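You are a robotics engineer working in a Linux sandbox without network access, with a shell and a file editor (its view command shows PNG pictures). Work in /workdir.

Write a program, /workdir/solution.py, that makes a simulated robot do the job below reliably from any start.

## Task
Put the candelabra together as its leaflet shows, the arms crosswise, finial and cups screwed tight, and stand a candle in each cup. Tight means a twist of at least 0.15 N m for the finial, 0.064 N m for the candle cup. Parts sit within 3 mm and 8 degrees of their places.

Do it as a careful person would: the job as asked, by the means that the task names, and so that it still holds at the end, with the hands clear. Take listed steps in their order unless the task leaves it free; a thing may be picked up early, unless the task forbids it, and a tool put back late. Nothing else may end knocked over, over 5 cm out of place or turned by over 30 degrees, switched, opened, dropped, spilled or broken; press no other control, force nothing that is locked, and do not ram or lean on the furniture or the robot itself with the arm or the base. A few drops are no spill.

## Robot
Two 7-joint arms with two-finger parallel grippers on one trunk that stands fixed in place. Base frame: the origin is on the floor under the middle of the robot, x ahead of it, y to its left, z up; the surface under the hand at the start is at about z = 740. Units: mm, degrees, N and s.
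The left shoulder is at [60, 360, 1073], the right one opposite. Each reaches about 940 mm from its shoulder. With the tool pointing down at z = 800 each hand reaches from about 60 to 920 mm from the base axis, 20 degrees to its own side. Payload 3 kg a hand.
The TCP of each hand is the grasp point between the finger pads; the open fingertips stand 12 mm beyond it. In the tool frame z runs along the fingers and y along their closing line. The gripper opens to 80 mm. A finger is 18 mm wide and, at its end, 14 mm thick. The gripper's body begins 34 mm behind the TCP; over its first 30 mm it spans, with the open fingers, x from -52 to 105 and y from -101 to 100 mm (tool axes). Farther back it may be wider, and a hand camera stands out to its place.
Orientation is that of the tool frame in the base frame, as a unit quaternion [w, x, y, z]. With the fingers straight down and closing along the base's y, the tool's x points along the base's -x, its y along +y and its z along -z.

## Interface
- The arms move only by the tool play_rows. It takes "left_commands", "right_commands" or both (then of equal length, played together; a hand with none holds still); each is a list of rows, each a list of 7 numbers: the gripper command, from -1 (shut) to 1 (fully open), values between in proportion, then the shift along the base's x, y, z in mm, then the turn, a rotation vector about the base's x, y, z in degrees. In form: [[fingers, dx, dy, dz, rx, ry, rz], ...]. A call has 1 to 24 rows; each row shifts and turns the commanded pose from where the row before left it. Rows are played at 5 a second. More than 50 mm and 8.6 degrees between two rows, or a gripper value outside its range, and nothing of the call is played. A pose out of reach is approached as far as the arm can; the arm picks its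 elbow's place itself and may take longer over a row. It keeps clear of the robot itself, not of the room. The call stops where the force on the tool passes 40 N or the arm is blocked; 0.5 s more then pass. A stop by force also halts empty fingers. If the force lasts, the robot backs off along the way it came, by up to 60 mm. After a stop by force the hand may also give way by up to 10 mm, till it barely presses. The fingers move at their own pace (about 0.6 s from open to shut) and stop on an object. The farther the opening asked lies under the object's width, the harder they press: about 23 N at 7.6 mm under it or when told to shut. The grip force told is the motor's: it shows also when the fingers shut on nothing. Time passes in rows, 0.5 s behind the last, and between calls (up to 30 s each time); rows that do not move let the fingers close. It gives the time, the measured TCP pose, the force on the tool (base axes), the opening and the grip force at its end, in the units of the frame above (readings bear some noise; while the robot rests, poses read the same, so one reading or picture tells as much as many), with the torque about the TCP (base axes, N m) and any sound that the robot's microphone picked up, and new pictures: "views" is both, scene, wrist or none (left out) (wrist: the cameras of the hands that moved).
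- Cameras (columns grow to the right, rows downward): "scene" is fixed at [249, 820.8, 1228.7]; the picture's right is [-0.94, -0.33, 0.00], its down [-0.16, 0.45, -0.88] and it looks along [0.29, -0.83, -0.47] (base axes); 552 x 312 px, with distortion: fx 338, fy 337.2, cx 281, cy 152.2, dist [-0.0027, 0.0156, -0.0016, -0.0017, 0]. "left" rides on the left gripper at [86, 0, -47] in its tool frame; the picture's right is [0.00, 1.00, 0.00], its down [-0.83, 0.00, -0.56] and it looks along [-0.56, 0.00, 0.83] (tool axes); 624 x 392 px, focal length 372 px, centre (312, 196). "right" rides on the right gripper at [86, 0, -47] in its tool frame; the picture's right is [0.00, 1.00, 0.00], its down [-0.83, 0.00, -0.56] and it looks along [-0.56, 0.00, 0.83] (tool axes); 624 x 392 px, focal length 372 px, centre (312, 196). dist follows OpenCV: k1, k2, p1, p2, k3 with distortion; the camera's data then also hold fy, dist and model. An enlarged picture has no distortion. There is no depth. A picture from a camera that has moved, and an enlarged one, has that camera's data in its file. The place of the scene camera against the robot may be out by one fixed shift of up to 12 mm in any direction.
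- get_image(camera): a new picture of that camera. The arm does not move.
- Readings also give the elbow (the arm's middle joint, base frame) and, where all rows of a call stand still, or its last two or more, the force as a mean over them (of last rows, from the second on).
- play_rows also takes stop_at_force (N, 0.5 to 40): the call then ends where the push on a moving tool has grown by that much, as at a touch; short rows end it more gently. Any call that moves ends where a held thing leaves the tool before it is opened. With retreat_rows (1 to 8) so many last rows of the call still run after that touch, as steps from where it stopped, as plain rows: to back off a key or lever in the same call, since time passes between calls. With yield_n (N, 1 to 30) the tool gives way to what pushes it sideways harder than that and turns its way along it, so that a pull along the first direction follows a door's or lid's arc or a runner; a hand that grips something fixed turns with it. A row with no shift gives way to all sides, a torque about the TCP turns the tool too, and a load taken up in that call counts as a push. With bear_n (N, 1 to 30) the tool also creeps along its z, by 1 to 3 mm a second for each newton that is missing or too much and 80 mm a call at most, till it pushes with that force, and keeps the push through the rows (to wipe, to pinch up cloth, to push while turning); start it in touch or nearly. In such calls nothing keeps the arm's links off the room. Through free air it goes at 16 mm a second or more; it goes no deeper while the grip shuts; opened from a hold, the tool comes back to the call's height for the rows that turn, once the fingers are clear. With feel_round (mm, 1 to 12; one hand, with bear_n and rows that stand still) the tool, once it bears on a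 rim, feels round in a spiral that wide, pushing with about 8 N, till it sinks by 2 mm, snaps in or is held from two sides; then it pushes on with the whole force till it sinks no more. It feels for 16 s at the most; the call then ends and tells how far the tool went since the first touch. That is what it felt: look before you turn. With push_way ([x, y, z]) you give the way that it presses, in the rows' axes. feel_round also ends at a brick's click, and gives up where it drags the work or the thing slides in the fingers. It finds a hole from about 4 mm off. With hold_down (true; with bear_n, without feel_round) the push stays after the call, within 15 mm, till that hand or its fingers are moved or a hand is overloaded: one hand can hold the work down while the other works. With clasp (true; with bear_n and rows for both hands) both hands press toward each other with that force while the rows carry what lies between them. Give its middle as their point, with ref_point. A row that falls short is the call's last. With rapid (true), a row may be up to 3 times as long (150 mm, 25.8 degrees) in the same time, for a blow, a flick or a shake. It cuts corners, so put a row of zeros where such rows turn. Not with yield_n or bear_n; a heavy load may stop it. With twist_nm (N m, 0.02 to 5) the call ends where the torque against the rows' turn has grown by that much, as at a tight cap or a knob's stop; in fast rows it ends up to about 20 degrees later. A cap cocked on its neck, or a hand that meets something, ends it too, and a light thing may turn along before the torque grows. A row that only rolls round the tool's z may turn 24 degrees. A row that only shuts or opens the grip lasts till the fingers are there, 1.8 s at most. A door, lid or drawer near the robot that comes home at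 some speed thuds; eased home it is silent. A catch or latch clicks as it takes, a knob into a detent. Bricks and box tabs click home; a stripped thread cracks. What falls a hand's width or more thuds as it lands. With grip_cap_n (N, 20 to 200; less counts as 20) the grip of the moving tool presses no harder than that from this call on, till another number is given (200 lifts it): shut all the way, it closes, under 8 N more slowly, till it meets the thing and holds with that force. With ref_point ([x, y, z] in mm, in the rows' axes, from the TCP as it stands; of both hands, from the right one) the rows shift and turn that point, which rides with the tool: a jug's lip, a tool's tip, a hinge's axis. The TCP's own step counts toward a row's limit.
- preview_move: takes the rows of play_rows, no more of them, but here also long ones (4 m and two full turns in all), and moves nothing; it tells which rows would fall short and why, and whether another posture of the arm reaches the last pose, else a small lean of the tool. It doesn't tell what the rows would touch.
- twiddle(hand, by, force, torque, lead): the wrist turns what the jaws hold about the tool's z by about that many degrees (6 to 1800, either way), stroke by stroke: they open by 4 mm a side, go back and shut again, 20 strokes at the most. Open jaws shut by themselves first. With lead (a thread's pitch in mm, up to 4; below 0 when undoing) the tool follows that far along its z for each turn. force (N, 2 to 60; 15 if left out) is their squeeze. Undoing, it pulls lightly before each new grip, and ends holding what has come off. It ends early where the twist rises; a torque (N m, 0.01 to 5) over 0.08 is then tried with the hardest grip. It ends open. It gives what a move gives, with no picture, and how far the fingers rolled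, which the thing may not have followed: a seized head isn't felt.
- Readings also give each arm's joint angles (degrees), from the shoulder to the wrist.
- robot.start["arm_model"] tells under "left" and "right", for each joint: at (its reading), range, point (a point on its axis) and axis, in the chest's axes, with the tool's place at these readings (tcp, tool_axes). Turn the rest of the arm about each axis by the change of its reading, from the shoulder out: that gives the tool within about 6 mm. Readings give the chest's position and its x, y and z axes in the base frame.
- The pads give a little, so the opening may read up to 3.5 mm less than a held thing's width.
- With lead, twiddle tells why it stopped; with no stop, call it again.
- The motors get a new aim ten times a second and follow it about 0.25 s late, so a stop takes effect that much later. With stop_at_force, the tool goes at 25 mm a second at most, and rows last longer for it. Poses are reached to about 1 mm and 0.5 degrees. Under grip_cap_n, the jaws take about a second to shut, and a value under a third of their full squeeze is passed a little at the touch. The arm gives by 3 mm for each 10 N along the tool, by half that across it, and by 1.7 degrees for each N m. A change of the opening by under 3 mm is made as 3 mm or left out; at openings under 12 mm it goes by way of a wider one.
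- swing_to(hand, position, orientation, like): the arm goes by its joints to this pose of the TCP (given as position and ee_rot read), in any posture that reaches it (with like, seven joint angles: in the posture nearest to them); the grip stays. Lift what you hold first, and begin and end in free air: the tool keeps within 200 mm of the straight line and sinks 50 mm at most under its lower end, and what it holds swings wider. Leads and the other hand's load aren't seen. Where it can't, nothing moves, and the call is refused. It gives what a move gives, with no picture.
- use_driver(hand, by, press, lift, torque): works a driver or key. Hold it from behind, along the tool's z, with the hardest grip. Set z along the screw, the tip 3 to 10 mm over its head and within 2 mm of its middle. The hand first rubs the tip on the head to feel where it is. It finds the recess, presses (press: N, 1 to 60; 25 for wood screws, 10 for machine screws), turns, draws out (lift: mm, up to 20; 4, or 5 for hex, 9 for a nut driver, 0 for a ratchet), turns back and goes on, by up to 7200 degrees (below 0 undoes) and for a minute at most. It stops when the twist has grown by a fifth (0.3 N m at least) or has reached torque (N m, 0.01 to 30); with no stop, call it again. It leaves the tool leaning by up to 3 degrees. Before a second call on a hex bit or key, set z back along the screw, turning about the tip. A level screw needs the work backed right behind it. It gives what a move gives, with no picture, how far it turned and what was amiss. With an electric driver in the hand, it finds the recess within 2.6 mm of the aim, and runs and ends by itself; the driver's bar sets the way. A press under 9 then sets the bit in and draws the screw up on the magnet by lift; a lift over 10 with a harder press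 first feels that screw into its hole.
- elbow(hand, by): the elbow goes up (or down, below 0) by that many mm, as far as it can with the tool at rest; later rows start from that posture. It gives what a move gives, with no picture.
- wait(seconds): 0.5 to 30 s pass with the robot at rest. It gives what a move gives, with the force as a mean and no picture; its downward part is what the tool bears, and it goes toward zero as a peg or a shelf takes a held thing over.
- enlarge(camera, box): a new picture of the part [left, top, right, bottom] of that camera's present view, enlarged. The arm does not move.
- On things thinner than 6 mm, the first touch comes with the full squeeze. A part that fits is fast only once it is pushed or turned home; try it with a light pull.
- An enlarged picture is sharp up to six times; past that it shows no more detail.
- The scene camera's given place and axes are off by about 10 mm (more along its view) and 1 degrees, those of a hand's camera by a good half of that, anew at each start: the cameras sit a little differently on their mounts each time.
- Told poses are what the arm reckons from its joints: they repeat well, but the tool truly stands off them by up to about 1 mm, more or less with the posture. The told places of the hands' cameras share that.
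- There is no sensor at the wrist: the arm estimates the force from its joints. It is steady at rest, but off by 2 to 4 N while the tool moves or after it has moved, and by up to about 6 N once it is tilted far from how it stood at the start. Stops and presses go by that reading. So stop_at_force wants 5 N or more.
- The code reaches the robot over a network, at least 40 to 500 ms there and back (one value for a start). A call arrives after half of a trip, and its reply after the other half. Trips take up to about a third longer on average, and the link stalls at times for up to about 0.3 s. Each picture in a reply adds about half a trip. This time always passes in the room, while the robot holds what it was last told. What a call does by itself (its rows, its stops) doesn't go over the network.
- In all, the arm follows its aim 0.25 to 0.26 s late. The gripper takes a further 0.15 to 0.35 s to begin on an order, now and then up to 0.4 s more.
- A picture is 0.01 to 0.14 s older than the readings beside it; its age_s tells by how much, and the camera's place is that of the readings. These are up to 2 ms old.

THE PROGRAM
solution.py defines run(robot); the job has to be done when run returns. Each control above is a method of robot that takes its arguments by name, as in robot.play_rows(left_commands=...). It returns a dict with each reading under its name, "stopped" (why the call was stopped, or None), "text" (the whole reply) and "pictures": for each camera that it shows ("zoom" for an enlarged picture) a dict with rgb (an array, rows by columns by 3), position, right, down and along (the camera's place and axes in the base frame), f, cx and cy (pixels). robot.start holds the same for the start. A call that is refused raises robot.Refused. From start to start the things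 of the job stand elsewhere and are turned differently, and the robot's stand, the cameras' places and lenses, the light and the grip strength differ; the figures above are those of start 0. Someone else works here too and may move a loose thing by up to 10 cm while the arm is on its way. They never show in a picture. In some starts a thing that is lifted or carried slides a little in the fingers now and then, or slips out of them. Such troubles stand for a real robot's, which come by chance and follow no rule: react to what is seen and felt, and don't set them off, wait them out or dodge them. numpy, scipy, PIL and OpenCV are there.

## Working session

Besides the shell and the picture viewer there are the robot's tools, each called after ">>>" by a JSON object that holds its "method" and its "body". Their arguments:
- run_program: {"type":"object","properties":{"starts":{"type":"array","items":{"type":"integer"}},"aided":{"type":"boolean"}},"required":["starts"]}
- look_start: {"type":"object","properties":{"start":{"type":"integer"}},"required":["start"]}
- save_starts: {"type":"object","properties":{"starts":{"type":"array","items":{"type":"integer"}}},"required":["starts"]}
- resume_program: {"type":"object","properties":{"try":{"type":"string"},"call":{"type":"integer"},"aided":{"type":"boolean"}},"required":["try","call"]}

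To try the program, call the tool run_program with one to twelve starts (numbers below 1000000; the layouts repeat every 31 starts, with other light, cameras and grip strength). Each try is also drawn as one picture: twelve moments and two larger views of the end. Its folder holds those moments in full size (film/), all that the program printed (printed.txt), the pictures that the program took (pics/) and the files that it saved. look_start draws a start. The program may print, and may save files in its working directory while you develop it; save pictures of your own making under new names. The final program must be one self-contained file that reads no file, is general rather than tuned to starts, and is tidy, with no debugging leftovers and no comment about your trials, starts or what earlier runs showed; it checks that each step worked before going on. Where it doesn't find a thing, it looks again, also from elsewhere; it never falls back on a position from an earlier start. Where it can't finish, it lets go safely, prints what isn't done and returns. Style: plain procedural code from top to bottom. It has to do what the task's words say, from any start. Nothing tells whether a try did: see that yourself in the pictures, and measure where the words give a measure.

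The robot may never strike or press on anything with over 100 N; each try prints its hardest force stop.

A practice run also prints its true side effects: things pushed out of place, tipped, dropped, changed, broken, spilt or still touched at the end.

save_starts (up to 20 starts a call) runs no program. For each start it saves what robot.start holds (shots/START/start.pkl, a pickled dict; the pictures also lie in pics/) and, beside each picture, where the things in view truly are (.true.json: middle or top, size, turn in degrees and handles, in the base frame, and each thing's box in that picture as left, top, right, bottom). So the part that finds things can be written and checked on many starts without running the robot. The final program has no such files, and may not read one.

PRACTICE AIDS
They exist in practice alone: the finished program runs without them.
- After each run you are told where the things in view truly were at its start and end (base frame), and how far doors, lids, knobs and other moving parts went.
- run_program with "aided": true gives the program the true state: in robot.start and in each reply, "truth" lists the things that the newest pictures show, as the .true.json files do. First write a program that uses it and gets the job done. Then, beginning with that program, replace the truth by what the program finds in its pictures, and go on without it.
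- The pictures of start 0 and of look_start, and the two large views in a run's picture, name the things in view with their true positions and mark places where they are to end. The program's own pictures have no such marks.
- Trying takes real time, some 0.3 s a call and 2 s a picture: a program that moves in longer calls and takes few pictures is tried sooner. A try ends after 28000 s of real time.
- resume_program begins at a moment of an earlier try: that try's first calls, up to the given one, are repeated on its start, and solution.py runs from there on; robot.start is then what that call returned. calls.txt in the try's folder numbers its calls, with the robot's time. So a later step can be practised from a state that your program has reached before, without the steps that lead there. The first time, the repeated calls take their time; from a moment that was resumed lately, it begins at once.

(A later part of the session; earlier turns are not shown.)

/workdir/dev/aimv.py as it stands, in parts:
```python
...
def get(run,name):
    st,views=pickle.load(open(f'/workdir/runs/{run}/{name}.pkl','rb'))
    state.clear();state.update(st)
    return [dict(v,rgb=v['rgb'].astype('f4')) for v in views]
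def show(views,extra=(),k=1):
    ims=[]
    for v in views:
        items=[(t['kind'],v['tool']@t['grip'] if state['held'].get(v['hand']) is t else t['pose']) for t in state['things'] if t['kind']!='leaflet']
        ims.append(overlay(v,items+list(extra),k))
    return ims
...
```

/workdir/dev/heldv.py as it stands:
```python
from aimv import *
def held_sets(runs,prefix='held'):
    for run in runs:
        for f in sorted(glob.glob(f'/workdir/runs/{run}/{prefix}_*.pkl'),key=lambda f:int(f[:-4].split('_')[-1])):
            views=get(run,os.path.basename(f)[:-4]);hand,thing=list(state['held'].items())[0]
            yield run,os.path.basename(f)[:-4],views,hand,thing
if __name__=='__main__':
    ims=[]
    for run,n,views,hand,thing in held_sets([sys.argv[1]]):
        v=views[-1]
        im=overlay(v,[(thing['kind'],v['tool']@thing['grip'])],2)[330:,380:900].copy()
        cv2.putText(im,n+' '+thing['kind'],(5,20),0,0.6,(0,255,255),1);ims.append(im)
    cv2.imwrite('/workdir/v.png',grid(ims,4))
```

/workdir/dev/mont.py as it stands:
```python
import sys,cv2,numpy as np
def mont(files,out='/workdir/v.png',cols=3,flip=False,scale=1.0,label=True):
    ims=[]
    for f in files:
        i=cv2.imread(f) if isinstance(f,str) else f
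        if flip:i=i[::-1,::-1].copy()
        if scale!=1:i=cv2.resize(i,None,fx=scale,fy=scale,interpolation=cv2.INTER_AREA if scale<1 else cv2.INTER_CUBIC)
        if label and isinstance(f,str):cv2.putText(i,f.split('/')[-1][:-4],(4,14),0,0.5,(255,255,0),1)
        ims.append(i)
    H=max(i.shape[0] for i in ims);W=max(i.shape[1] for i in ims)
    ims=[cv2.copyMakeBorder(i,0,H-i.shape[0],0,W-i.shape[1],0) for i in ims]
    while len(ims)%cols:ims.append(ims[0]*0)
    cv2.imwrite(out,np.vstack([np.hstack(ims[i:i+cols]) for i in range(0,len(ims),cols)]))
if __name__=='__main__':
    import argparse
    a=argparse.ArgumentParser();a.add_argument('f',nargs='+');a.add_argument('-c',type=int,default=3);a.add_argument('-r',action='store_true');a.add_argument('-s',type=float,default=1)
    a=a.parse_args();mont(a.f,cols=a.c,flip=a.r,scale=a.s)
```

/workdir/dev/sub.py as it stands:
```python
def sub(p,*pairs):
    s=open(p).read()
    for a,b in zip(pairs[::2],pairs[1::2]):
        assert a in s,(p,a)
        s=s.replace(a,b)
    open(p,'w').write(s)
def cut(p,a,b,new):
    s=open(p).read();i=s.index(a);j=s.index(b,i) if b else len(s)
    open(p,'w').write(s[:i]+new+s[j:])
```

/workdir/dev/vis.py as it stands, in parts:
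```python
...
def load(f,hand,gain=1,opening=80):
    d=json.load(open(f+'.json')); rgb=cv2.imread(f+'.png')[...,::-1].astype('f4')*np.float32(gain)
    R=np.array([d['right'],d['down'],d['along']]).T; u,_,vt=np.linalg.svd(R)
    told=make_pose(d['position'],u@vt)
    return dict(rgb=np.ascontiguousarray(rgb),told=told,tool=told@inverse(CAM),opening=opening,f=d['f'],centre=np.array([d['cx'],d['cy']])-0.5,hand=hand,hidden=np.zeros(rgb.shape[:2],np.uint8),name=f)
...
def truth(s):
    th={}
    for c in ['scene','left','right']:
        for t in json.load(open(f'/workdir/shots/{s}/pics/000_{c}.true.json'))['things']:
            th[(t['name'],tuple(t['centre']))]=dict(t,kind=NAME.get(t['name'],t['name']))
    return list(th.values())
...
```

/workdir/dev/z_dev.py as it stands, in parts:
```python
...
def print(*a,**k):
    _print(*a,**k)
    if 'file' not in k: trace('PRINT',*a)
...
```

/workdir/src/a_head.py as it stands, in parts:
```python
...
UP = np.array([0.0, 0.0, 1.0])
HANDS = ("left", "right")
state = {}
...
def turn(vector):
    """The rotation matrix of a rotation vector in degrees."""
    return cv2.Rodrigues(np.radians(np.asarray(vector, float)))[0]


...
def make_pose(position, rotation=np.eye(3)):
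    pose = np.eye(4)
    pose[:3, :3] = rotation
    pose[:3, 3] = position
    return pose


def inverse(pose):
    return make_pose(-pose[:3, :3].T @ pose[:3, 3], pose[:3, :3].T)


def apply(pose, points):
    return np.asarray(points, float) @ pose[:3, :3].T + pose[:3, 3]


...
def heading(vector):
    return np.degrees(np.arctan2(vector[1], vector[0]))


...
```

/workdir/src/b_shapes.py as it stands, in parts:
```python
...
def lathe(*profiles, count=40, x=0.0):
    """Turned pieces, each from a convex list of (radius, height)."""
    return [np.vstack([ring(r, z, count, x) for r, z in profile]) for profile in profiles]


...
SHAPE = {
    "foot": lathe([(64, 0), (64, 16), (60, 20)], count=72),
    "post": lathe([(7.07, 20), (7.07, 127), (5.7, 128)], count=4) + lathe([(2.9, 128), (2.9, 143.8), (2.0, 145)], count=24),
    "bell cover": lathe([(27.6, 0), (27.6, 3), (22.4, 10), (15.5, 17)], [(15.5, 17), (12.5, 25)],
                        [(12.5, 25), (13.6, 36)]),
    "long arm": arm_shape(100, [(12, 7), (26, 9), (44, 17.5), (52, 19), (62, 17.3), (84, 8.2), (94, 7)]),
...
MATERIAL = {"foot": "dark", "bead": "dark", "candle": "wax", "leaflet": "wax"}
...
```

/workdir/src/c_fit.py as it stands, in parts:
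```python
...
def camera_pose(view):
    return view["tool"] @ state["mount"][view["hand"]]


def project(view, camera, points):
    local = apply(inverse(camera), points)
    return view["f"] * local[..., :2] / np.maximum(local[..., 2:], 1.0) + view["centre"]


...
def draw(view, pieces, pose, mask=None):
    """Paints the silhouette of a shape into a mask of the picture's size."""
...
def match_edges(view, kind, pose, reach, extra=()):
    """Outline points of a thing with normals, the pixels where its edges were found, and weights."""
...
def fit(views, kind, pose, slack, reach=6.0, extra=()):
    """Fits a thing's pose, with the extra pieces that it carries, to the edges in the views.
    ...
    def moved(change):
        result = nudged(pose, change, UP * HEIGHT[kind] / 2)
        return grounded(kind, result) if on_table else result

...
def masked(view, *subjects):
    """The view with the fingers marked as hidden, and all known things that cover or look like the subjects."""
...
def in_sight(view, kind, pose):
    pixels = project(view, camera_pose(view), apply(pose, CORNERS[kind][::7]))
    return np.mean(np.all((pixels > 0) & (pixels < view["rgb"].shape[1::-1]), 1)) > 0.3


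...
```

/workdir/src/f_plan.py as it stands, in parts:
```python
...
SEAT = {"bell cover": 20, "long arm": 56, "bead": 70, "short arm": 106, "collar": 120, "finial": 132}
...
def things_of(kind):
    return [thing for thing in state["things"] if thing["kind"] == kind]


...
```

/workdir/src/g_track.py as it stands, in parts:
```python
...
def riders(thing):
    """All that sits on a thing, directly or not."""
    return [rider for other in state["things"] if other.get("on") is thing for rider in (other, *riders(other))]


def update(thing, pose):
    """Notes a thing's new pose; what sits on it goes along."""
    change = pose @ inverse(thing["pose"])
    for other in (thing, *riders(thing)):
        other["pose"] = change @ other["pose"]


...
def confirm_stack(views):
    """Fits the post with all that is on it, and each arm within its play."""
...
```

```bash
cd /workdir; cat dev/aimv.py; cat dev/vis.py | head -40; sed -n '975,1012p' runs/025_start5/calls.txt | cut -c1-150; grep -E "^(97[5-9]|98[0-9]) " runs/025_start5/joints.txt | cut -c1-200
```

```text
# python3 aimv.py RUN n1 n2 ... : overlays of kept views
from vis import *
import pickle
def get(run,name):
    st,views=pickle.load(open(f'/workdir/runs/{run}/{name}.pkl','rb'))
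    state.clear();state.update(st)
    return [dict(v,rgb=v['rgb'].astype('f4')) for v in views]
def show(views,extra=(),k=1):
    ims=[]
    for v in views:
        items=[(t['kind'],v['tool']@t['grip'] if state['held'].get(v['hand']) is t else t['pose']) for t in state['things'] if t['kind']!='leaflet']
        ims.append(overlay(v,items+list(extra),k))
    return ims
def grid(ims,c):
    while len(ims)%c: ims.append(ims[0]*0)
    return np.vstack([np.hstack(ims[i:i+c]) for i in range(0,len(ims),c)])
if __name__=='__main__':
    ims=[]
    for n in sys.argv[2:]: ims+=show(get(sys.argv[1],n if '_' in n else 'aim_'+n))
    cv2.imwrite('/workdir/v.png',grid(ims,2))
import sys,json,glob,os,time
sys.path.insert(0,'/workdir')
for n in sorted(glob.glob('/workdir/src/[a-y]_*.py')): exec(compile(open(n).read(),n,'exec'))
from mont import mont
CAM=make_pose([86,0,-47],np.array([[0,1,0],[-0.8261,0,-0.5635],[-0.5635,0,0.8261]]).T)
def reset():
    state.clear(); state.update(mount={h:CAM.copy() for h in HANDS},things=[],held={},doubt=9.0,failed=[])
def load(f,hand,gain=1,opening=80):
    d=json.load(open(f+'.json')); rgb=cv2.imread(f+'.png')[...,::-1].astype('f4')*np.float32(gain)
    R=np.array([d['right'],d['down'],d['along']]).T; u,_,vt=np.linalg.svd(R)
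    told=make_pose(d['position'],u@vt)
    return dict(rgb=np.ascontiguousarray(rgb),told=told,tool=told@inverse(CAM),opening=opening,f=d['f'],centre=np.array([d['cx'],d['cy']])-0.5,hand=hand,hidden=np.zeros(rgb.shape[:2],np.uint8),name=f)
def run_views(folder):
    g={h:100/np.median(load(f'{folder}/pics/000_{h}',h)['rgb'][:280].reshape(-1,3),0) for h in HANDS}
    fs=sorted(glob.glob(f'{folder}/pics/*_left.png')+glob.glob(f'{folder}/pics/*_right.png'))
    return [load(f[:-4],h,g[h]) for f in fs for h in [f[:-4].split('_')[-1]]]
def overlay(view,items,k=1):
    im=cv2.resize(view['rgb'][...,::-1].clip(0,255).astype('u1'),None,fx=k,fy=k,interpolation=cv2.INTER_CUBIC)
    for kind,pose in items:
        cam=inverse(pose)@camera_pose(view)
        p,n=outline(view,cam,SHAPE[kind],max(600,150*len(SHAPE[kind])))
        for u,v in (project(view,cam,p)+0.5)*k-0.5:
            if 0<=u<im.shape[1]-1 and 0<=v<im.shape[0]-1: im[int(round(v)),int(round(u))]=(255,0,255)
    return im
NAME={'candelabra foot':'foot','black bead':'bead','candle cup':'cup','votive candle':'candle','candelabra leaflet':'leaflet'}
def truth(s):
    th={}
    for c in ['scene','left','right']:
        for t in json.load(open(f'/workdir/shots/{s}/pics/000_{c}.true.json'))['things']:
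            th[(t['name'],tuple(t['centre']))]=dict(t,kind=NAME.get(t['name'],t['name']))
    return list(th.values())
reset()
975 1897.5 s wait
976 1897.6 s get_image
977 1899.5 s play_rows
978 1900.6 s wait
979 1900.7 s get_image
980 1902.7 s play_rows
981 1903.7 s play_rows
982 1904.7 s play_rows
983 1905.7 s play_rows
984 1911.1 s play_rows
985 1914.1 s play_rows
986 1915.3 s play_rows
987 1916.2 s play_rows
988 1917.8 s play_rows
989 1918.9 s wait
990 1919.0 s get_image
991 1921.5 s play_rows
992 1922.8 s swing_to
993 1924.8 s play_rows
994 1927.2 s play_rows
995 1928.3 s wait
996 1928.4 s get_image
997 1929.7 s play_rows
998 1930.7 s play_rows
999 1931.7 s play_rows
1000 1935.2 s play_rows
1001 1936.9 s play_rows
1002 1938.3 s play_rows
1003 1941.2 s play_rows
1004 1943.2 s play_rows
1005 1945.6 s play_rows
1006 1946.7 s wait
1007 1946.8 s get_image
1008 1949.3 s play_rows
1009 1950.4 s wait
1010 1950.6 s get_image
1011 1952.8 s play_rows
1012 1955.1 s play_rows
977 play_ r 1900 [461.1, 141.3, 924.3] [-10.6, -0.0, 0.1] e [176, -183, 1322] j [61, 26, -10, 106, 6, 49, 58] F [1.0, -1.5, -0.5] 0.0 w 34.4
980 play_ r 1903 [448.4, 80.3, 917.4] [-12.2, -0.2, 0.1] e [164, -216, 1347] j [60, 18, -11, 119, 6, 43, 57] F [0.6, 0.1, 0.3] 0.01 w 34.4
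981 play_ r 1904 [448.6, 80.8, 911.7] [-12.2, -0.2, 0.1] e [165, -213, 1345] j [59, 19, -11, 119, 6, 43, 57] F [0.8, -0.7, 0.4] 0.19 w 34.4
982 play_ r 1905 [448.6, 80.8, 911.8] [-12.2, -0.2, 0.1] e [165, -214, 1345] j [59, 19, -11, 119, 6, 43, 57] F [0.9, -0.8, 0.4] 0.2 w 34.4
983 play_ r 1906 [447.7, 80.2, 910.8] [-12.2, -0.2, 0.1] e [165, -213, 1345] j [60, 19, -11, 119, 6, 43, 57] F [0.9, -0.6, 0.3] 0.12 w 34.4
984 play_ r 1911 [447.5, 80.2, 881.4] [-12.2, -0.2, 0.1] e [169, -199, 1335] j [61, 22, -13, 119, 8, 39, 55] F [-0.1, -1.9, -0.8] 0.28 w 34.4
985 play_ r 1914 [447.4, 80.0, 868.6] [-12.2, -0.2, 0.1] e [173, -193, 1330] j [61, 24, -12, 119, 8, 38, 55] F [-1.0, -0.6, 0.0] 0.21 w 34.4
986 play_ r 1915 [447.4, 80.0, 868.6] [-12.2, -0.2, 0.1] e [173, -193, 1330] j [61, 24, -12, 119, 8, 38, 55] F [-1.0, -0.8, 0.3] 0.22 w 48.4
987 play_ r 1916 [447.4, 80.0, 868.5] [-12.2, -0.2, 0.1] e [173, -193, 1330] j [61, 24, -12, 119, 8, 38, 55] F [-0.9, -0.9, 0.3] 0.22 w 48.4
988 play_ r 1918 [446.7, 80.5, 928.7] [-12.2, -0.2, 0.1] e [158, -219, 1351] j [62, 17, -13, 119, 6, 45, 57] F [-0.1, -3.2, 1.1] -0.02 w 48.4
```

```bash
cd /workdir/dev; python3 aimv.py 025_start5 979 seat_990 seat_794 1010
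```

```text
(no output)
```

View /workdir/v.png

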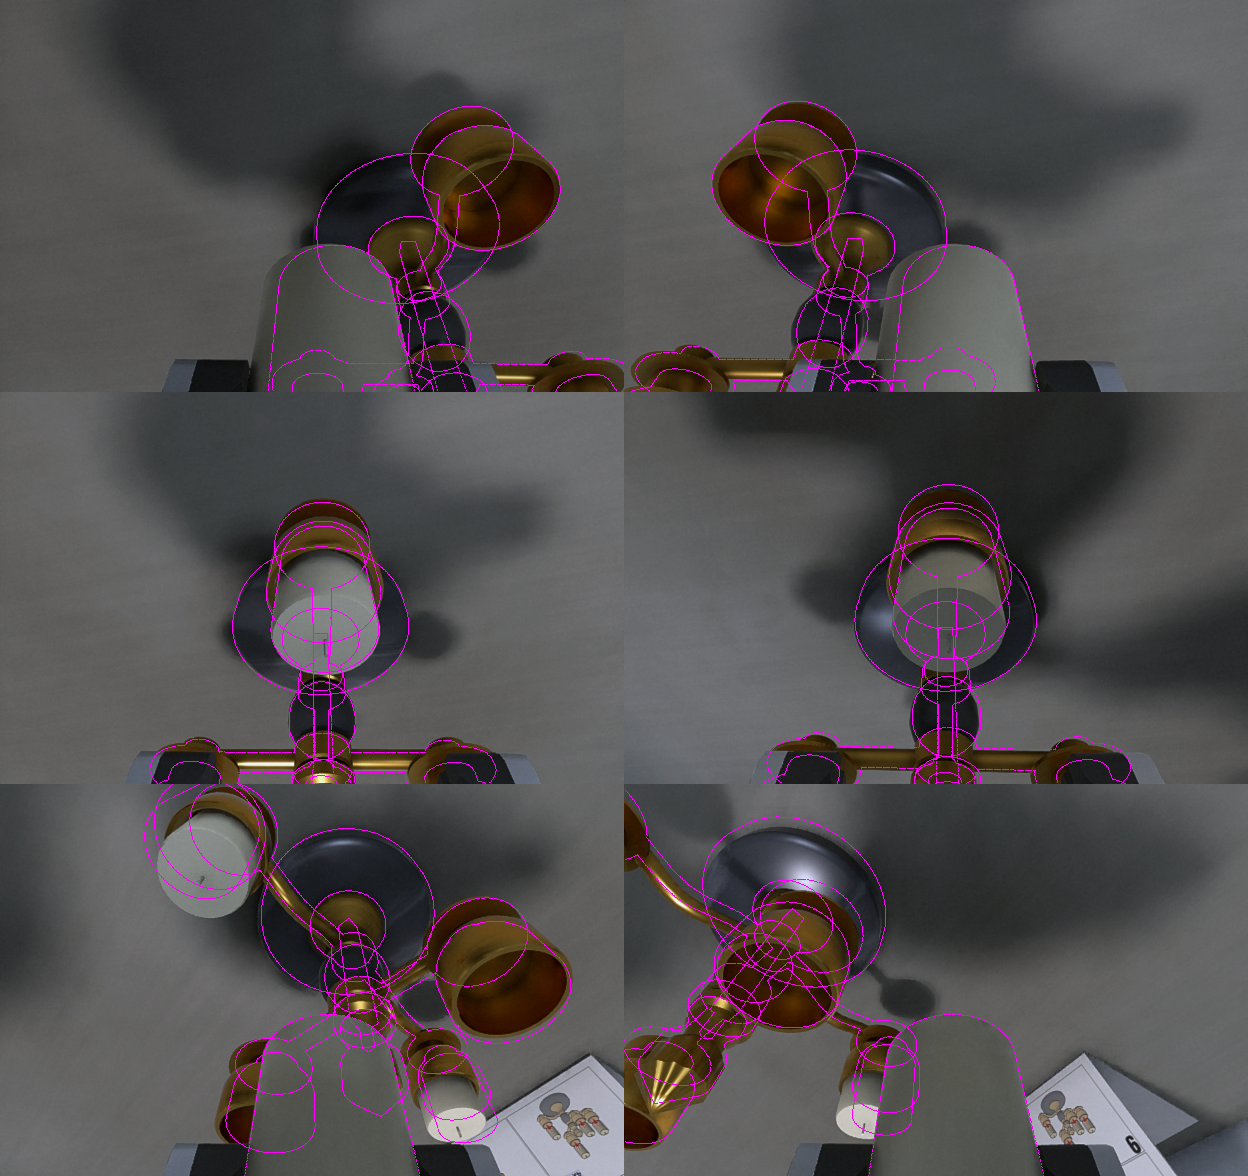

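```bash
cd /workdir/dev; cat > dbg1.py <<'EOF'
from aimv import *
def trace(*a): print(*[np.round(x[:3,3],1) if isinstance(x,np.ndarray) and x.shape==(4,4) else (np.round(x,2) if not isinstance(x,str) and x is not None else x) for x in a])
import vis
vis.__dict__['trace']=trace
def matchview(v,thing,k=2,reach=6):
    group=[thing]+[r for r in riders(thing) if r['kind'] not in MATERIAL]
    extra=[apply(inverse(thing['pose'])@r['pose'],p) for r in group[1:] for p in SHAPE[r['kind']]]
    mv=masked(v,*group)
    m=match_edges(mv,thing['kind'],thing['pose'],reach,extra)
    im=cv2.resize((v['rgb'][...,::-1]*1.6*(1-0.5*(mv['hidden'][...,None]>0))).clip(0,255).astype('u1'),None,fx=k,fy=k,interpolation=cv2.INTER_CUBIC)
    px=project(v,inverse(thing['pose'])@camera_pose(v),m['points'])
    for p,f,w in zip(px,m['found'],m['weights']):
        a=tuple(np.rint((p+.5)*k-.5).astype(int).tolist());b=tuple(np.rint((f+.5)*k-.5).astype(int).tolist())
        cv2.circle(im,a,1,(255,0,255),-1)
        if w>0.4: cv2.line(im,a,b,(0,255,0),1)
    return im
if __name__=='__main__':
    views=get(sys.argv[1],sys.argv[2])
    for t in state['things']:
        if t['fixed']: print(t['kind'],t['pose'][:3,3].round(1),round(heading(t['pose'][:3,0]),1))
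    post=things_of('post')[0]
    cv2.imwrite('/workdir/v.png',np.vstack([matchview(v,post) for v in views]))
EOF
python3 dbg1.py 025_start5 seat_990; python3 - <<'EOF'
import sys; sys.path.insert(0,'/workdir/dev')
from aimv import *
get('025_start5','aim_1010')
for t in state['things']:
    if t['fixed']: print(t['kind'],t['pose'][:3,3].round(1),round(heading(t['pose'][:3,0]),1))
EOF
```

```text
leaflet [ 848.5 -107.1  740. ] 3.2
finial [546.5  59.9 872. ] -11.5
collar [546.5  59.9 860. ] -11.5
foot [546.5  59.9 740. ] -11.5
bead [546.5  59.9 810. ] -11.5
bell cover [546.5  59.9 760. ] -11.5
candle [645.2  39.8 824.4] -11.6
candle [446.9  80.5 824.9] -11.6
cup [446.9  80.5 810.9] -11.6
cup [645.2  39.8 810.4] -11.6
long arm [546.7  60.  796.6] -11.6
short arm [546.5  59.5 846.6] 77.7
cup [533.   -2.8 860.6] 77.7
cup [560.1 121.9 860.6] 77.7
post [546.5  59.9 740. ] -11.5
leaflet [ 848.5 -107.1  740. ] 3.2
finial [543.2  61.1 872. ] -11.1
collar [543.2  61.1 860. ] -11.1
foot [543.2  61.1 740. ] -11.1
bead [543.2  61.1 810. ] -11.1
bell cover [543.2  61.1 760. ] -11.1
candle [644.   41.3 824.4] -11.2
candle [441.4  81.4 824.9] -11.2
cup [441.4  81.4 810.9] -11.2
cup [644.   41.3 810.4] -11.2
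long arm [543.3  61.2 796.6] -11.2
short arm [543.2  60.8 846.6] 78.2
cup [ 5.304e+02 -8.000e-01  8.606e+02] 78.2
cup [556.  122.3 860.6] 78.2
post [543.2  61.1 740. ] -11.1
```

View /workdir/v.png

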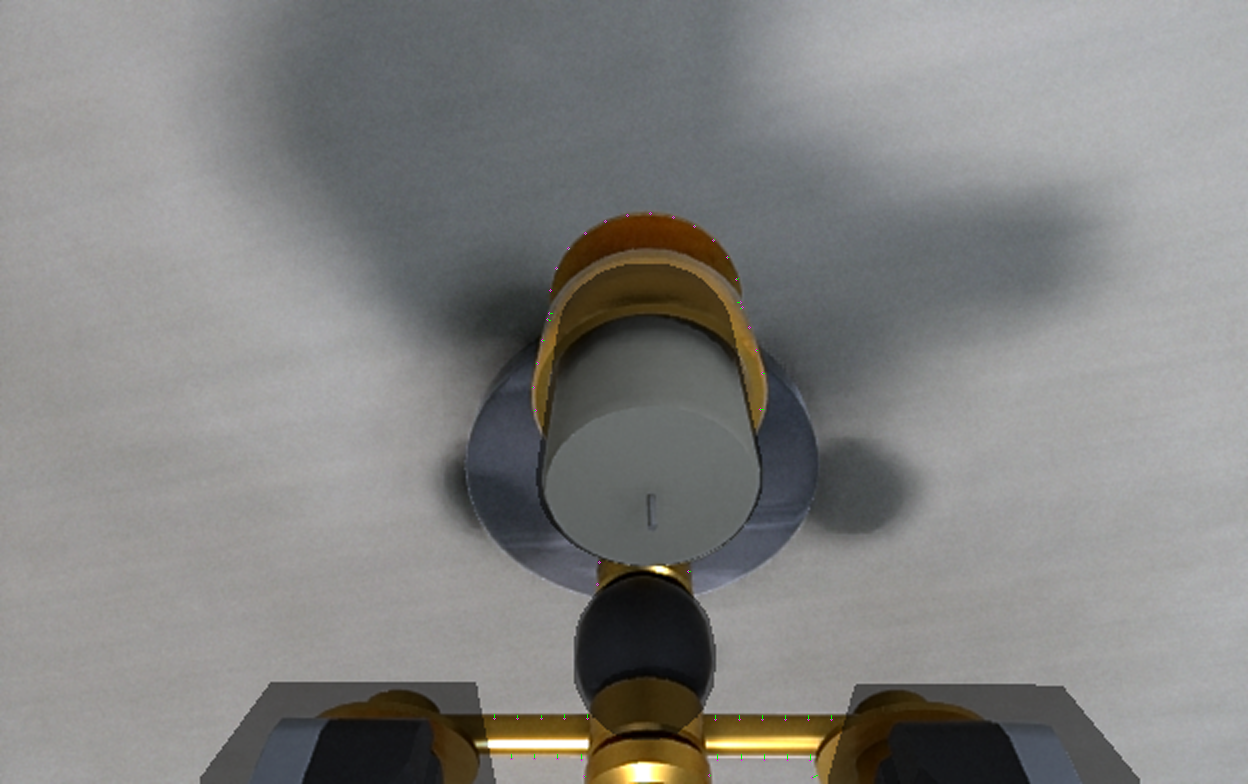

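```bash
cd /workdir; grep -E "^(64[7-9]|66[3-7]|97[0-2]) " runs/025_start5/joints.txt | cut -c1-160; python3 - <<'EOF'
import sys; sys.path.insert(0,'/workdir/dev')
from vis import *
for t in truth(5):
    if t['kind'] in('candle','cup'): print(t)
EOF
ls runs/025_start5/pics | tail -5; cat runs/025_start5/printed.txt | tail -5; awk '{n=substr($1,2)+0; if(n>=645&&n<=668) print}' runs/025_start5/log.txt | grep -v elbow | cut -c1-200
```

```text
647 play_ r 1459 [596.7, -182.8, 829.1] [79.9, -0.2, -0.0] e [260, -297, 1323] j [17, 25, 1, 124, -2, 31, -60] F [1.4, -0.2, 2.1] 0.13 w 60.1
648 play_ r 1462 [596.6, -182.7, 780.0] [79.9, -0.2, -0.0] e [286, -290, 1298] j [17, 32, 1, 122, -2, 26, -60] F [0.4, -0.1, 2.0] 0.17 w 60.1
649 play_ r 1464 [596.6, -182.7, 780.1] [79.9, -0.2, -0.0] e [286, -290, 1298] j [17, 32, 1, 122, -2, 26, -60] F [0.4, -0.1, 2.0] 0.16 w 34.1
663 play_ r 1482 [649.6, 48.6, 904.6] [171.9, -0.1, -0.0] e [281, -212, 1262] j [33, 40, 2, 85, -2, 55, -136] F [-0.2, -1.7, 0.2] 0.04 w 34.1
664 play_ r 1488 [649.7, 48.5, 876.4] [171.9, -0.1, -0.0] e [286, -205, 1251] j [34, 42, 0, 85, 0, 53, -137] F [-0.1, 0.1, 0.1] 0.15 w 34.1
665 play_ r 1491 [649.8, 48.7, 865.9] [171.9, -0.1, -0.0] e [288, -204, 1246] j [34, 43, 1, 85, -1, 52, -137] F [-0.6, 0.8, 1.3] 0.13 w 34.1
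970 play_ r 1886 [400.4, -23.0, 828.4] [69.8, -0.0, 0.0] e [175, -244, 1356] j [46, 15, -1, 141, 1, 23, -26] F [-0.9, 1.2, 0.4] 0.03 w 60.1
971 play_ r 1889 [400.8, -22.2, 779.3] [69.8, 0.1, 0.1] e [202, -217, 1330] j [45, 24, 0, 140, 1, 17, -26] F [-2.0, -1.5, 0.9] 0.16 w 60.1
972 play_ r 1891 [400.8, -22.3, 779.3] [69.8, -0.0, 0.0] e [202, -217, 1330] j [45, 24, 0, 140, 1, 17, -26] F [-1.8, -1.6, 0.9] 0.12 w 34.4
{'name': 'votive candle', 'centre': [845.0, -371.0, 763.0], 'size': [35.0, 35.0, 47.0], 'yaw': -62.0, 'tilt': 0, 'foot_top_z': [740.0, 787.0], 'box': [333, 256, 362, 299], 'kind': 'candle'}
{'name': 'votive candle', 'centre': [526.0, -209.0, 763.0], 'size': [35.0, 35.0, 47.0], 'yaw': -57.0, 'tilt': 0, 'foot_top_z': [740.0, 787.0], 'box': [522, 0, 594, 39], 'kind': 'candle'}
{'name': 'votive candle', 'centre': [778.0, -389.0, 763.0], 'size': [35.0, 35.0, 47.0], 'yaw': 178.0, 'tilt': 0, 'foot_top_z': [740.0, 787.0], 'box': [320, 217, 350, 262], 'kind': 'candle'}
{'name': 'votive candle', 'centre': [597.0, -184.0, 763.0], 'size': [35.0, 35.0, 47.0], 'yaw': -91.0, 'tilt': 0, 'foot_top_z': [740.0, 787.0], 'box': [526, 69, 590, 120], 'kind': 'candle'}
{'name': 'candle cup', 'centre': [780.0, -297.0, 759.0], 'size': [44.0, 44.0, 39.0], 'yaw': 57.0, 'tilt': 0, 'foot_top_z': [740.0, 779.0], 'box': [391, 220, 431, 262], 'kind': 'cup'}
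{'name': 'candle cup', 'centre': [362.0, -117.0, 759.0], 'size': [44.0, 44.0, 39.0], 'yaw': 137.0, 'tilt': 0, 'foot_top_z': [740.0, 779.0], 'kind': 'cup'}
{'name': 'candle cup', 'centre': [713.0, -461.0, 759.0], 'size': [44.0, 44.0, 39.0], 'yaw': -102.0, 'tilt': 0, 'foot_top_z': [740.0, 779.0], 'box': [251, 175, 292, 218], 'kind': 'cup'}
{'name': 'candle cup', 'centre': [414.0, -419.0, 759.0], 'size': [44.0, 44.0, 39.0], 'yaw': 118.0, 'tilt': 0, 'foot_top_z': [740.0, 779.0], 'kind': 'cup'}
979_right.png
986_right.json
986_right.png
993_right.json
993_right.png
setback: the foot is not where it was
setback: the foot is not where it was
setback: the foot is not where it was
setback: the foot is not where it was
not finished: the foot is not where it was
#645 t1457    fit candle 0.91 [0.9, 0.7, 0.0] <596.9,-183.0,740.0 y0.0 t0.0>
#649 t1464 width candle right 34.10 41.00 [79.9, -0.2, -0.0]
#658 t1476    grip candle [0.84, 0.84, 0.48, 0.38] [-0.0, 0.0, 0.7] free 0.83 [-0.1, 0.1, 0.4] 0.82
#658 t1476    truth a foot[551, 63, 812] y-10 ng arm[551, 63, 808] y172 rt arm[551, 63, 857] y82
#658 t1476    fit post 0.90 [0.3, 0.3, 0.0] <551.3,62.7,740.0 y-8.1 t0.0>
#658 t1476    fit long arm 0.99 [0.0, 0.0, 0.0] <551.4,62.8,796.6 y-8.1 t0.0>
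#658 t1476    fit short arm 0.93 [0.0, 0.0, 0.0] <551.3,62.4,846.6 y81.1 t0.0>
#658 t1476    fit post 0.97 [0.0, -0.0, 0.0] <551.3,62.7,740.0 y-8.1 t0.0>
#658 t1476    fit cup 0.97 [0.0, 0.0, -0.2] <650.5,48.7,810.3 y-8.1 t0.0>
#665 t1488    reply ["stopped in row 12 (right hand): the force on the tool changed by as much as was asked; the commanded pose now lies on the row's line, as far along as the tool got"]
#667 t1492    grip candle [0.0, 0.0, 0.0, 0.0] [0.0, 0.0, 0.0] free 0.00 [0.0, 0.0, 0.0] 0.05
#667 t1492 put on candle (0, 0) left 3.30 above seat 2.30 [-0.7, 0.8, 1.4]
```

```bash
cd /workdir/dev; cat > dbg2.py <<'EOF'
from dbg1 import *
views=get('025_start5','aim_1010')
post=things_of('post')[0]
for k in ('long arm','short arm'):
    a=things_of(k)[0]; a['pose']=post['pose']@make_pose(UP*SEAT[k],turn(UP*(heading(a['pose'][:3,0])-heading(post['pose'][:3,0]))))
    for c in riders(a):
        c['pose']=c['on']['pose']@c['place']
update(post,make_pose([547,60,740],turn(UP*-12)))
group=[post]+[r for r in riders(post) if r['kind'] not in MATERIAL]
extra=[apply(inverse(post['pose'])@r['pose'],p) for r in group[1:] for p in SHAPE[r['kind']]]
mv=[masked(v,*group) for v in views]
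for reach in (3,6,12,20):
    p,s,sh=fit(mv,'post',post['pose'],[5,5,None,0,0,8],reach,extra); trace(reach,p,heading(p[:3,0]),s,sh)
update(post,p)
cv2.imwrite('/workdir/v.png',np.vstack([np.clip(im*1.5,0,255).astype('u1') for im in show(views,k=2)]))
EOF
python3 dbg2.py
```

```text
3 [547.4  60.  740. ] -11.93 0.06 0.63
6 [547.1  57.6 740. ] -10.98 0.11 0.66
12 [545.5  57.1 740. ] -10.81 0.12 0.64
20 [540.3  57.4 740. ] -12.01 0.2 0.59
```

View /workdir/v.png

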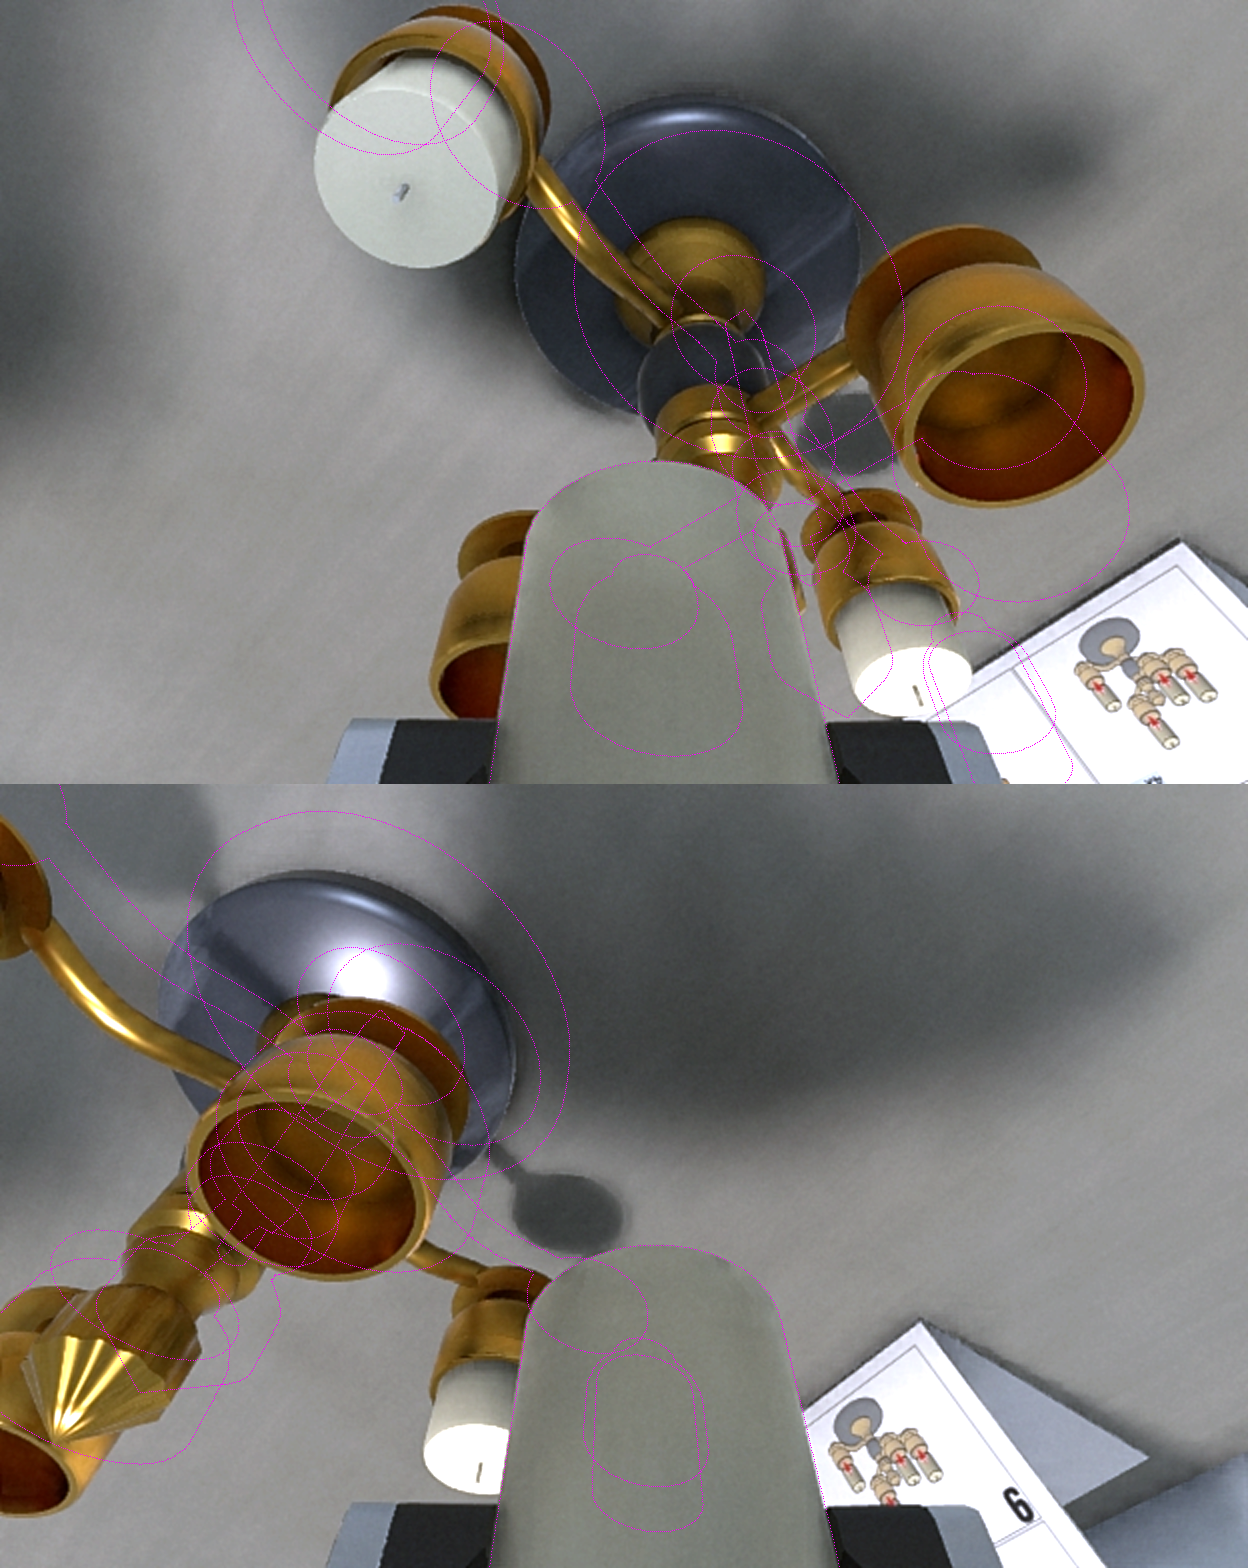

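```bash
cd /workdir/dev; python3 - <<'EOF'
from sub import *
sub('../src/g_track.py','''        other["pose"] = change @ other["pose"]
''','''        moved = change @ other["pose"]
        other["pose"] = make_pose(moved[:3, 3], Rotation.from_matrix(moved[:3, :3]).as_matrix())
''')
EOF
cat > dbg3.py <<'EOF'
from dbg1 import *
def square():
    post=things_of('post')[0]
    post['pose']=make_pose(post['pose'][:3,3],turn(UP*heading(post['pose'][:3,0])))
    for r in riders(post):
        if r['kind']=='foot': r['pose']=post['pose']
        elif r['on'] is post: r['pose']=post['pose']@make_pose(UP*SEAT[r['kind']],turn(UP*(heading(r['pose'][:3,0])-heading(post['pose'][:3,0]))))
        else: r['pose']=r['on']['pose']@r['place']
    return post
if __name__=='__main__':
  for run,name in [('025_start5','aim_1010'),('025_start5','seat_990'),('025_start5','seat_794'),('025_start3','aim_937'),('025_start3','seat_918'),('025_start3','aim_566')]:
    views=get(run,name)
    post=things_of('post')[0]; print(run,name,'scale',np.linalg.norm(post['pose'][:3,:3],axis=0))
    square()
    try: confirm_stack(views)
    except Setback as e: print(e)
    for c in things_of('candle'):
        if c['fixed']:
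            mv=[dict(v,hidden=masked(v,c,c['on'])['hidden']|draw(v,[lathe([(22,0),(22,39)])[0]],c['on']['pose'])) for v in views]
            for h in (41,44):
                SHAPE['candle']=lathe([(17.5 if h==41 else 18,0),(17.5 if h==41 else 18,h)])
                p,s,sh=fit(mv,'candle',c['pose'],[1,1,5,0,0,0],6); trace('candle',h,p[:3,3]-c['on']['pose'][:3,3],s,sh)
EOF
python3 dbg3.py
```

```text
025_start5 aim_1010 scale [1.02238465 0.98397178 1.        ]
   fit post 0.92 [ 3.29 -1.35  0.  ] [546.5  59.7 740. ]
   fit long arm 0.88 [0. 0. 0.] [546.5  59.7 796. ]
   fit short arm 0.99 [0. 0. 0.] [546.5  59.7 846. ]
   fit post 0.94 [ 0.01 -0.05  0.  ] [546.5  59.7 740. ]
candle 41 [-1.02 -0.05 19.98] 0.76 0.12
candle 44 [-0.67  0.34 17.07] 0.74 0.11
candle 41 [ 0.66 -0.89 18.6 ] 1.0 0.42
candle 44 [ 0.61 -1.88 12.9 ] 1.0 0.43
025_start5 seat_990 scale [1.00246265 0.99820613 1.        ]
   fit post 0.98 [0.06 0.32 0.  ] [546.6  60.2 740. ]
   fit long arm 1.0 [0. 0. 0.] [546.6  60.2 796. ]
   fit short arm 0.97 [0. 0. 0.] [546.6  60.2 846. ]
   fit post 0.98 [ 0.02 -0.02  0.  ] [546.6  60.2 740. ]
candle 41 [ 0.  0. 14.] 0.0 0.0
candle 44 [ 0.  0. 14.] 0.0 0.0
candle 41 [ 0.  0. 14.] 0.0 0.0
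candle 44 [ 0.  0. 14.] 0.0 0.0
025_start5 seat_794 scale [1.00000037 0.99999973 1.        ]
   fit post 0.91 [-2.17  2.1   0.  ] [547.8  64.9 740. ]
   fit long arm 0.97 [0. 0. 0.] [547.8  64.9 796. ]
   fit short arm 1.0 [0. 0. 0.] [547.8  64.9 846. ]
   fit post 0.98 [-0.04  0.    0.  ] [547.8  64.9 740. ]
candle 41 [ 0.  0. 14.] 0.0 0.0
candle 44 [ 0.  0. 14.] 0.0 0.0
025_start3 aim_937 scale [1.02304212 1.00170029 1.        ]
   fit post 0.82 [-3.2   0.35  0.  ] [584.1 -64.8 740. ]
   fit short arm 0.78 [0. 0. 0.] [584.1 -64.8 846. ]
   fit long arm 0.91 [0. 0. 0.] [584.1 -64.8 796. ]
   fit post 0.81 [0.03 0.01 0.  ] [584.2 -64.8 740. ]
candle 41 [ 0.52 -0.65 17.6 ] 0.64 0.41
candle 44 [ 0.16 -0.47 14.23] 0.63 0.42
candle 41 [ 0.  0. 14.] 0.0 0.06
candle 44 [ 0.  0. 14.] 0.0 0.06
025_start3 seat_918 scale [1.00253439 1.00018878 1.        ]
   fit post 0.72 [-1.88 -0.35  0.  ] [582.9 -64.8 740. ]
   fit short arm 1.0 [0. 0. 0.] [582.9 -64.8 846. ]
   fit long arm 0.51 none None
   fit post 0.72 [-0.03  0.04  0.  ] [582.9 -64.8 740. ]
candle 41 [ 0.  0. 14.] 0.0 0.0
candle 44 [ 0.  0. 14.] 0.0 0.0
candle 41 [ 0.  0. 14.] 0.0 0.0
candle 44 [ 0.  0. 14.] 0.0 0.0
025_start3 aim_566 scale [1. 1. 1.]
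   fit post 0.84 [ 0.61 -0.05  0.  ] [580.7 -58.5 740. ]
   fit short arm 0.76 [0. 0. 0.] [580.7 -58.5 846. ]
   fit long arm 0.78 [0. 0. 0.] [580.7 -58.5 796. ]
   fit post 0.82 [-0.01 -0.02  0.  ] [580.7 -58.5 740. ]
```

```bash
cd /workdir/dev; cat shapecal.py | head -40; ls ../runs/025_start5/pics | sed -n '1,400p' | grep png | tr '\n' ' ' | cut -c1-1500
```

```text
from heldv import *
from scipy.spatial import cKDTree
def tube_arm(span,p):
    hub,ch,rt,rd,dt,dth,rs,rb=p[:8]
    pieces = lathe([(hub, 0), (hub, 14-ch), (hub-ch, 14)])
    if span==100:
        xs=np.linspace(12,92,11); zs=np.interp(xs,[12,20,28,36,44,52,60,68,76,84,92],p[8:])
    else: xs=np.array([12,58.]);zs=np.array([p[8],p[9]])
    sl=np.gradient(zs,xs)
    for side in (-1,1):
        pieces += lathe([(rb, 0), (rb, dt - dth)], [(rd, dt - dth), (rd, dt)],[(rs, dt), (rs, 21), (rs-0.9, 22)], x=side * span)
        hoops=[]
        for x,z,s in zip(xs,zs,sl):
            a=ring(rt,0,16)[:,[2,0,1]]@turn([0,-np.degrees(np.arctan(s)),0]).T+[x,0,z];hoops.append(a*[side,1,1])
        pieces += [np.vstack(pair) for pair in zip(hoops, hoops[1:])]
    return pieces
MODELS={
 'long arm':([14,1,5,22,14,2.5,2.5,9, 7,8,10,13.5,17,19,17.5,15,11,8,7],lambda p:tube_arm(100,p)),
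 'short arm':([14,1,5,22,14,2.5,2.5,9, 7,7],lambda p:tube_arm(64,p)),
 'cup':([12.3,11,17,20,14,21.4,18,21.4,21],lambda p:lathe([(p[0],0),(p[0],p[1])],[(p[2],p[1]),(p[3],p[4]),(p[5],p[6]),(p[7],37.5),(p[8],39)])),
 'bell cover':([27,27,26,23.5,19.5,15.5,13,12.5,13.3],lambda p:lathe([(p[0],0),(p[1],3),(p[2],6.5),(p[3],10),(p[4],13.5),(p[5],17)],[(p[5],17),(p[6],22)],[(p[6],22),(p[7],28)],[(p[7],28),(p[8],36)])),
 'bead':([11.2,15.5,18.2,19],lambda p:lathe([(p[0],0),(p[1],5),(p[2],11),(p[3],18),(p[2],25),(p[1],31),(p[0],36)])),
 'collar':([12,15.5,3,12],lambda p:lathe([(p[0],0),(p[1],p[2]),(p[1],p[3]-p[2]),(p[0],p[3])])),
 'finial':([12,4.5,8.7,9,16,9.8,13.3,22.3,36,49],lambda p:lathe([(p[0],0),(p[0],p[1]),(p[2],p[3])],[(p[2],p[3]),(p[2],p[4])],[(p[5],p[4]),(p[6],p[7]),(p[6],p[8]),(0.1,p[9])])),
 'candle':([18,44],lambda p:lathe([(p[0],0),(p[0],p[1])])),
}
kind=sys.argv[1];p0,make=MODELS[kind];p0=np.array(p0,float);p=p0.copy()
data=[]
for prefix in('held','air'):
    for run,n,views,hand,thing in held_sets(sys.argv[2:],prefix):
        if thing['kind']!=kind: continue
        for i,v in enumerate(views):
            hover=prefix=='held' and i==0
            if prefix=='air' and i==1: continue
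            m=masked(v,thing);m['cam']=camera_pose(v)
            pose=grounded(kind,thing['pose']) if hover else v['tool']@thing['grip']
            if hover and tilt(pose)<5: pose=resting(kind,pose[:2,3],heading(pose[:3,0]))
            data.append(dict(v=m,pose=pose,pose0=pose,hover=hover,mount=dict(state['mount']),name=run[4:]+n))
def resid(d,pieces,pose):
    cam=inverse(pose)@d['v']['cam'];pts,nor=outline(d['v'],cam,pieces,3000)
000_left.png 000_right.png 000_scene.png 010_left.png 014_left.png 020_left.png 025_left.png 030_left.png 037_left.png 043_right.png 047_right.png 053_right.png 058_right.png 063_right.png 069_right.png 080_right.png 092_right.png 1000_right.png 1007_right.png 1014_right.png 1020_right.png 1023_right.png 1027_right.png 1035_right.png 1044_right.png 1047_right.png 1058_right.png 1064_right.png 1075_right.png 1078_right.png 1082_right.png 1085_right.png 1095_left.png 1099_left.png 1104_left.png 1107_left.png 110_left.png 1111_left.png 1117_left.png 1122_right.png 1126_right.png 1131_right.png 1134_right.png 1138_right.png 1144_right.png 114_left.png 1150_left.png 1153_left.png 1159_left.png 1162_left.png 1165_left.png 1174_right.png 1177_right.png 117_left.png 1182_right.png 1185_right.png 1188_right.png 1195_right.png 1203_right.png 1207_right.png 1210_right.png 1214_left.png 1219_left.png 121_left.png 1224_left.png 1227_left.png 1231_left.png 1237_left.png 1242_right.png 1245_right.png 1250_right.png 1253_right.png 1257_right.png 1262_right.png 1268_left.png 1271_left.png 1276_left.png 1279_left.png 1282_left.png 1290_right.png 1294_right.png 1299_right.png 1302_right.png 1305_right.png 1313_left.png 1323_left.png 1326_left.png 1330_left.png 1333_left.png 1338_left.png 1341_left.png 1346_left.png 1349_left.png 1353_left.png 135_right.png 1360_left.png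 1365_right.png 1369_right.png 1374_right.png 1377_right.png 1381_right.png 1387_right.png 138_right.png 1393_left.png 1396_lef
```

```bash
cd /workdir/dev; cat > dbg4.py <<'EOF'
from dbg1 import *
import re
def all_views(run,cp,upto):
    st=pickle.load(open(f'/workdir/runs/{run}/{cp}.pkl','rb'));state.clear();state.update(st)
    out=[]
    tm={}
    for f in sorted(glob.glob(f'/workdir/runs/{run}/pics/*_left.png')+glob.glob(f'/workdir/runs/{run}/pics/*_right.png'),key=lambda f:int(os.path.basename(f).split('_')[0])):
        n,h=os.path.basename(f)[:-4].split('_');n=int(n)
        if n==0 or n>upto: continue
        out.append(load(f[:-4],h,state['gain'][h]))
    return out
for run,cp,upto in(('025_start5','cp_641',660),('025_start3','cp_551',575)):
    views=all_views(run,cp,upto)
    start={h:load(f'/workdir/runs/{run}/pics/000_{h}',h) for h in HANDS}
    j=[l for l in open(f'/workdir/runs/{run}/joints.txt')]
    # told camera -> tool through the told mount
    pk=pickle.load(open(f'/workdir/shots/{run.split("start")[1]}/start.pkl','rb'))
    for h in HANDS:
        w,x,y,z=pk[h+'_ee_rot'];T=make_pose(pk[h+'_position'],Rotation.from_quat([x,y,z,w]).as_matrix())
        M=inverse(T)@start[h]['told']
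        for v in views:
            if v['hand']==h: v['tool']=v['told']@inverse(M)
    for c in things_of('candle'):
        vs=[masked(v,c) for v in views if in_sight(v,'candle',c['pose']) and np.linalg.norm(camera_pose(v)[:3,3]-c['pose'][:3,3])<400]
        res=[]
        for r,h in[(17.5,40),(17.5,41),(17.5,42),(17.5,43),(17.5,44),(18,41),(18,44),(17,41)]:
            SHAPE['candle']=lathe([(r,0),(r,h)])
            p,s,sh=fit(vs,'candle',c['pose'],[5,5,None,0,0,0],4);res.append(round(s,2))
        print(len(vs),res)
EOF
python3 dbg4.py
```

```text
9 [0.23, 0.24, 0.25, 0.26, 0.26, 0.27, 0.27, 0.22]
3 [0.5, 0.6, 0.61, 0.61, 0.62, 0.55, 0.55, 0.43]
2 [0.64, 0.6, 0.63, 0.6, 0.6, 0.52, 0.46, 0.6]
1 [0.76, 0.71, 0.67, 0.71, 0.75, 0.7, 0.63, 0.67]
5 [0.32, 0.33, 0.35, 0.37, 0.41, 0.34, 0.39, 0.32]Traceback (most recent call last):
  File "/workdir/dev/dbg4.py", line 28, in <module>
    p,s,sh=fit(vs,'candle',c['pose'],[5,5,None,0,0,0],4);res.append(round(s,2))
           ~~~^^^^^^^^^^^^^^^^^^^^^^^^^^^^^^^^^^^^^^^^^^
  File "/workdir/src/c_fit.py", line 178, in fit
    weights = np.concatenate([match["weights"] for match in matches])
ValueError: need at least one array to concatenate
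```

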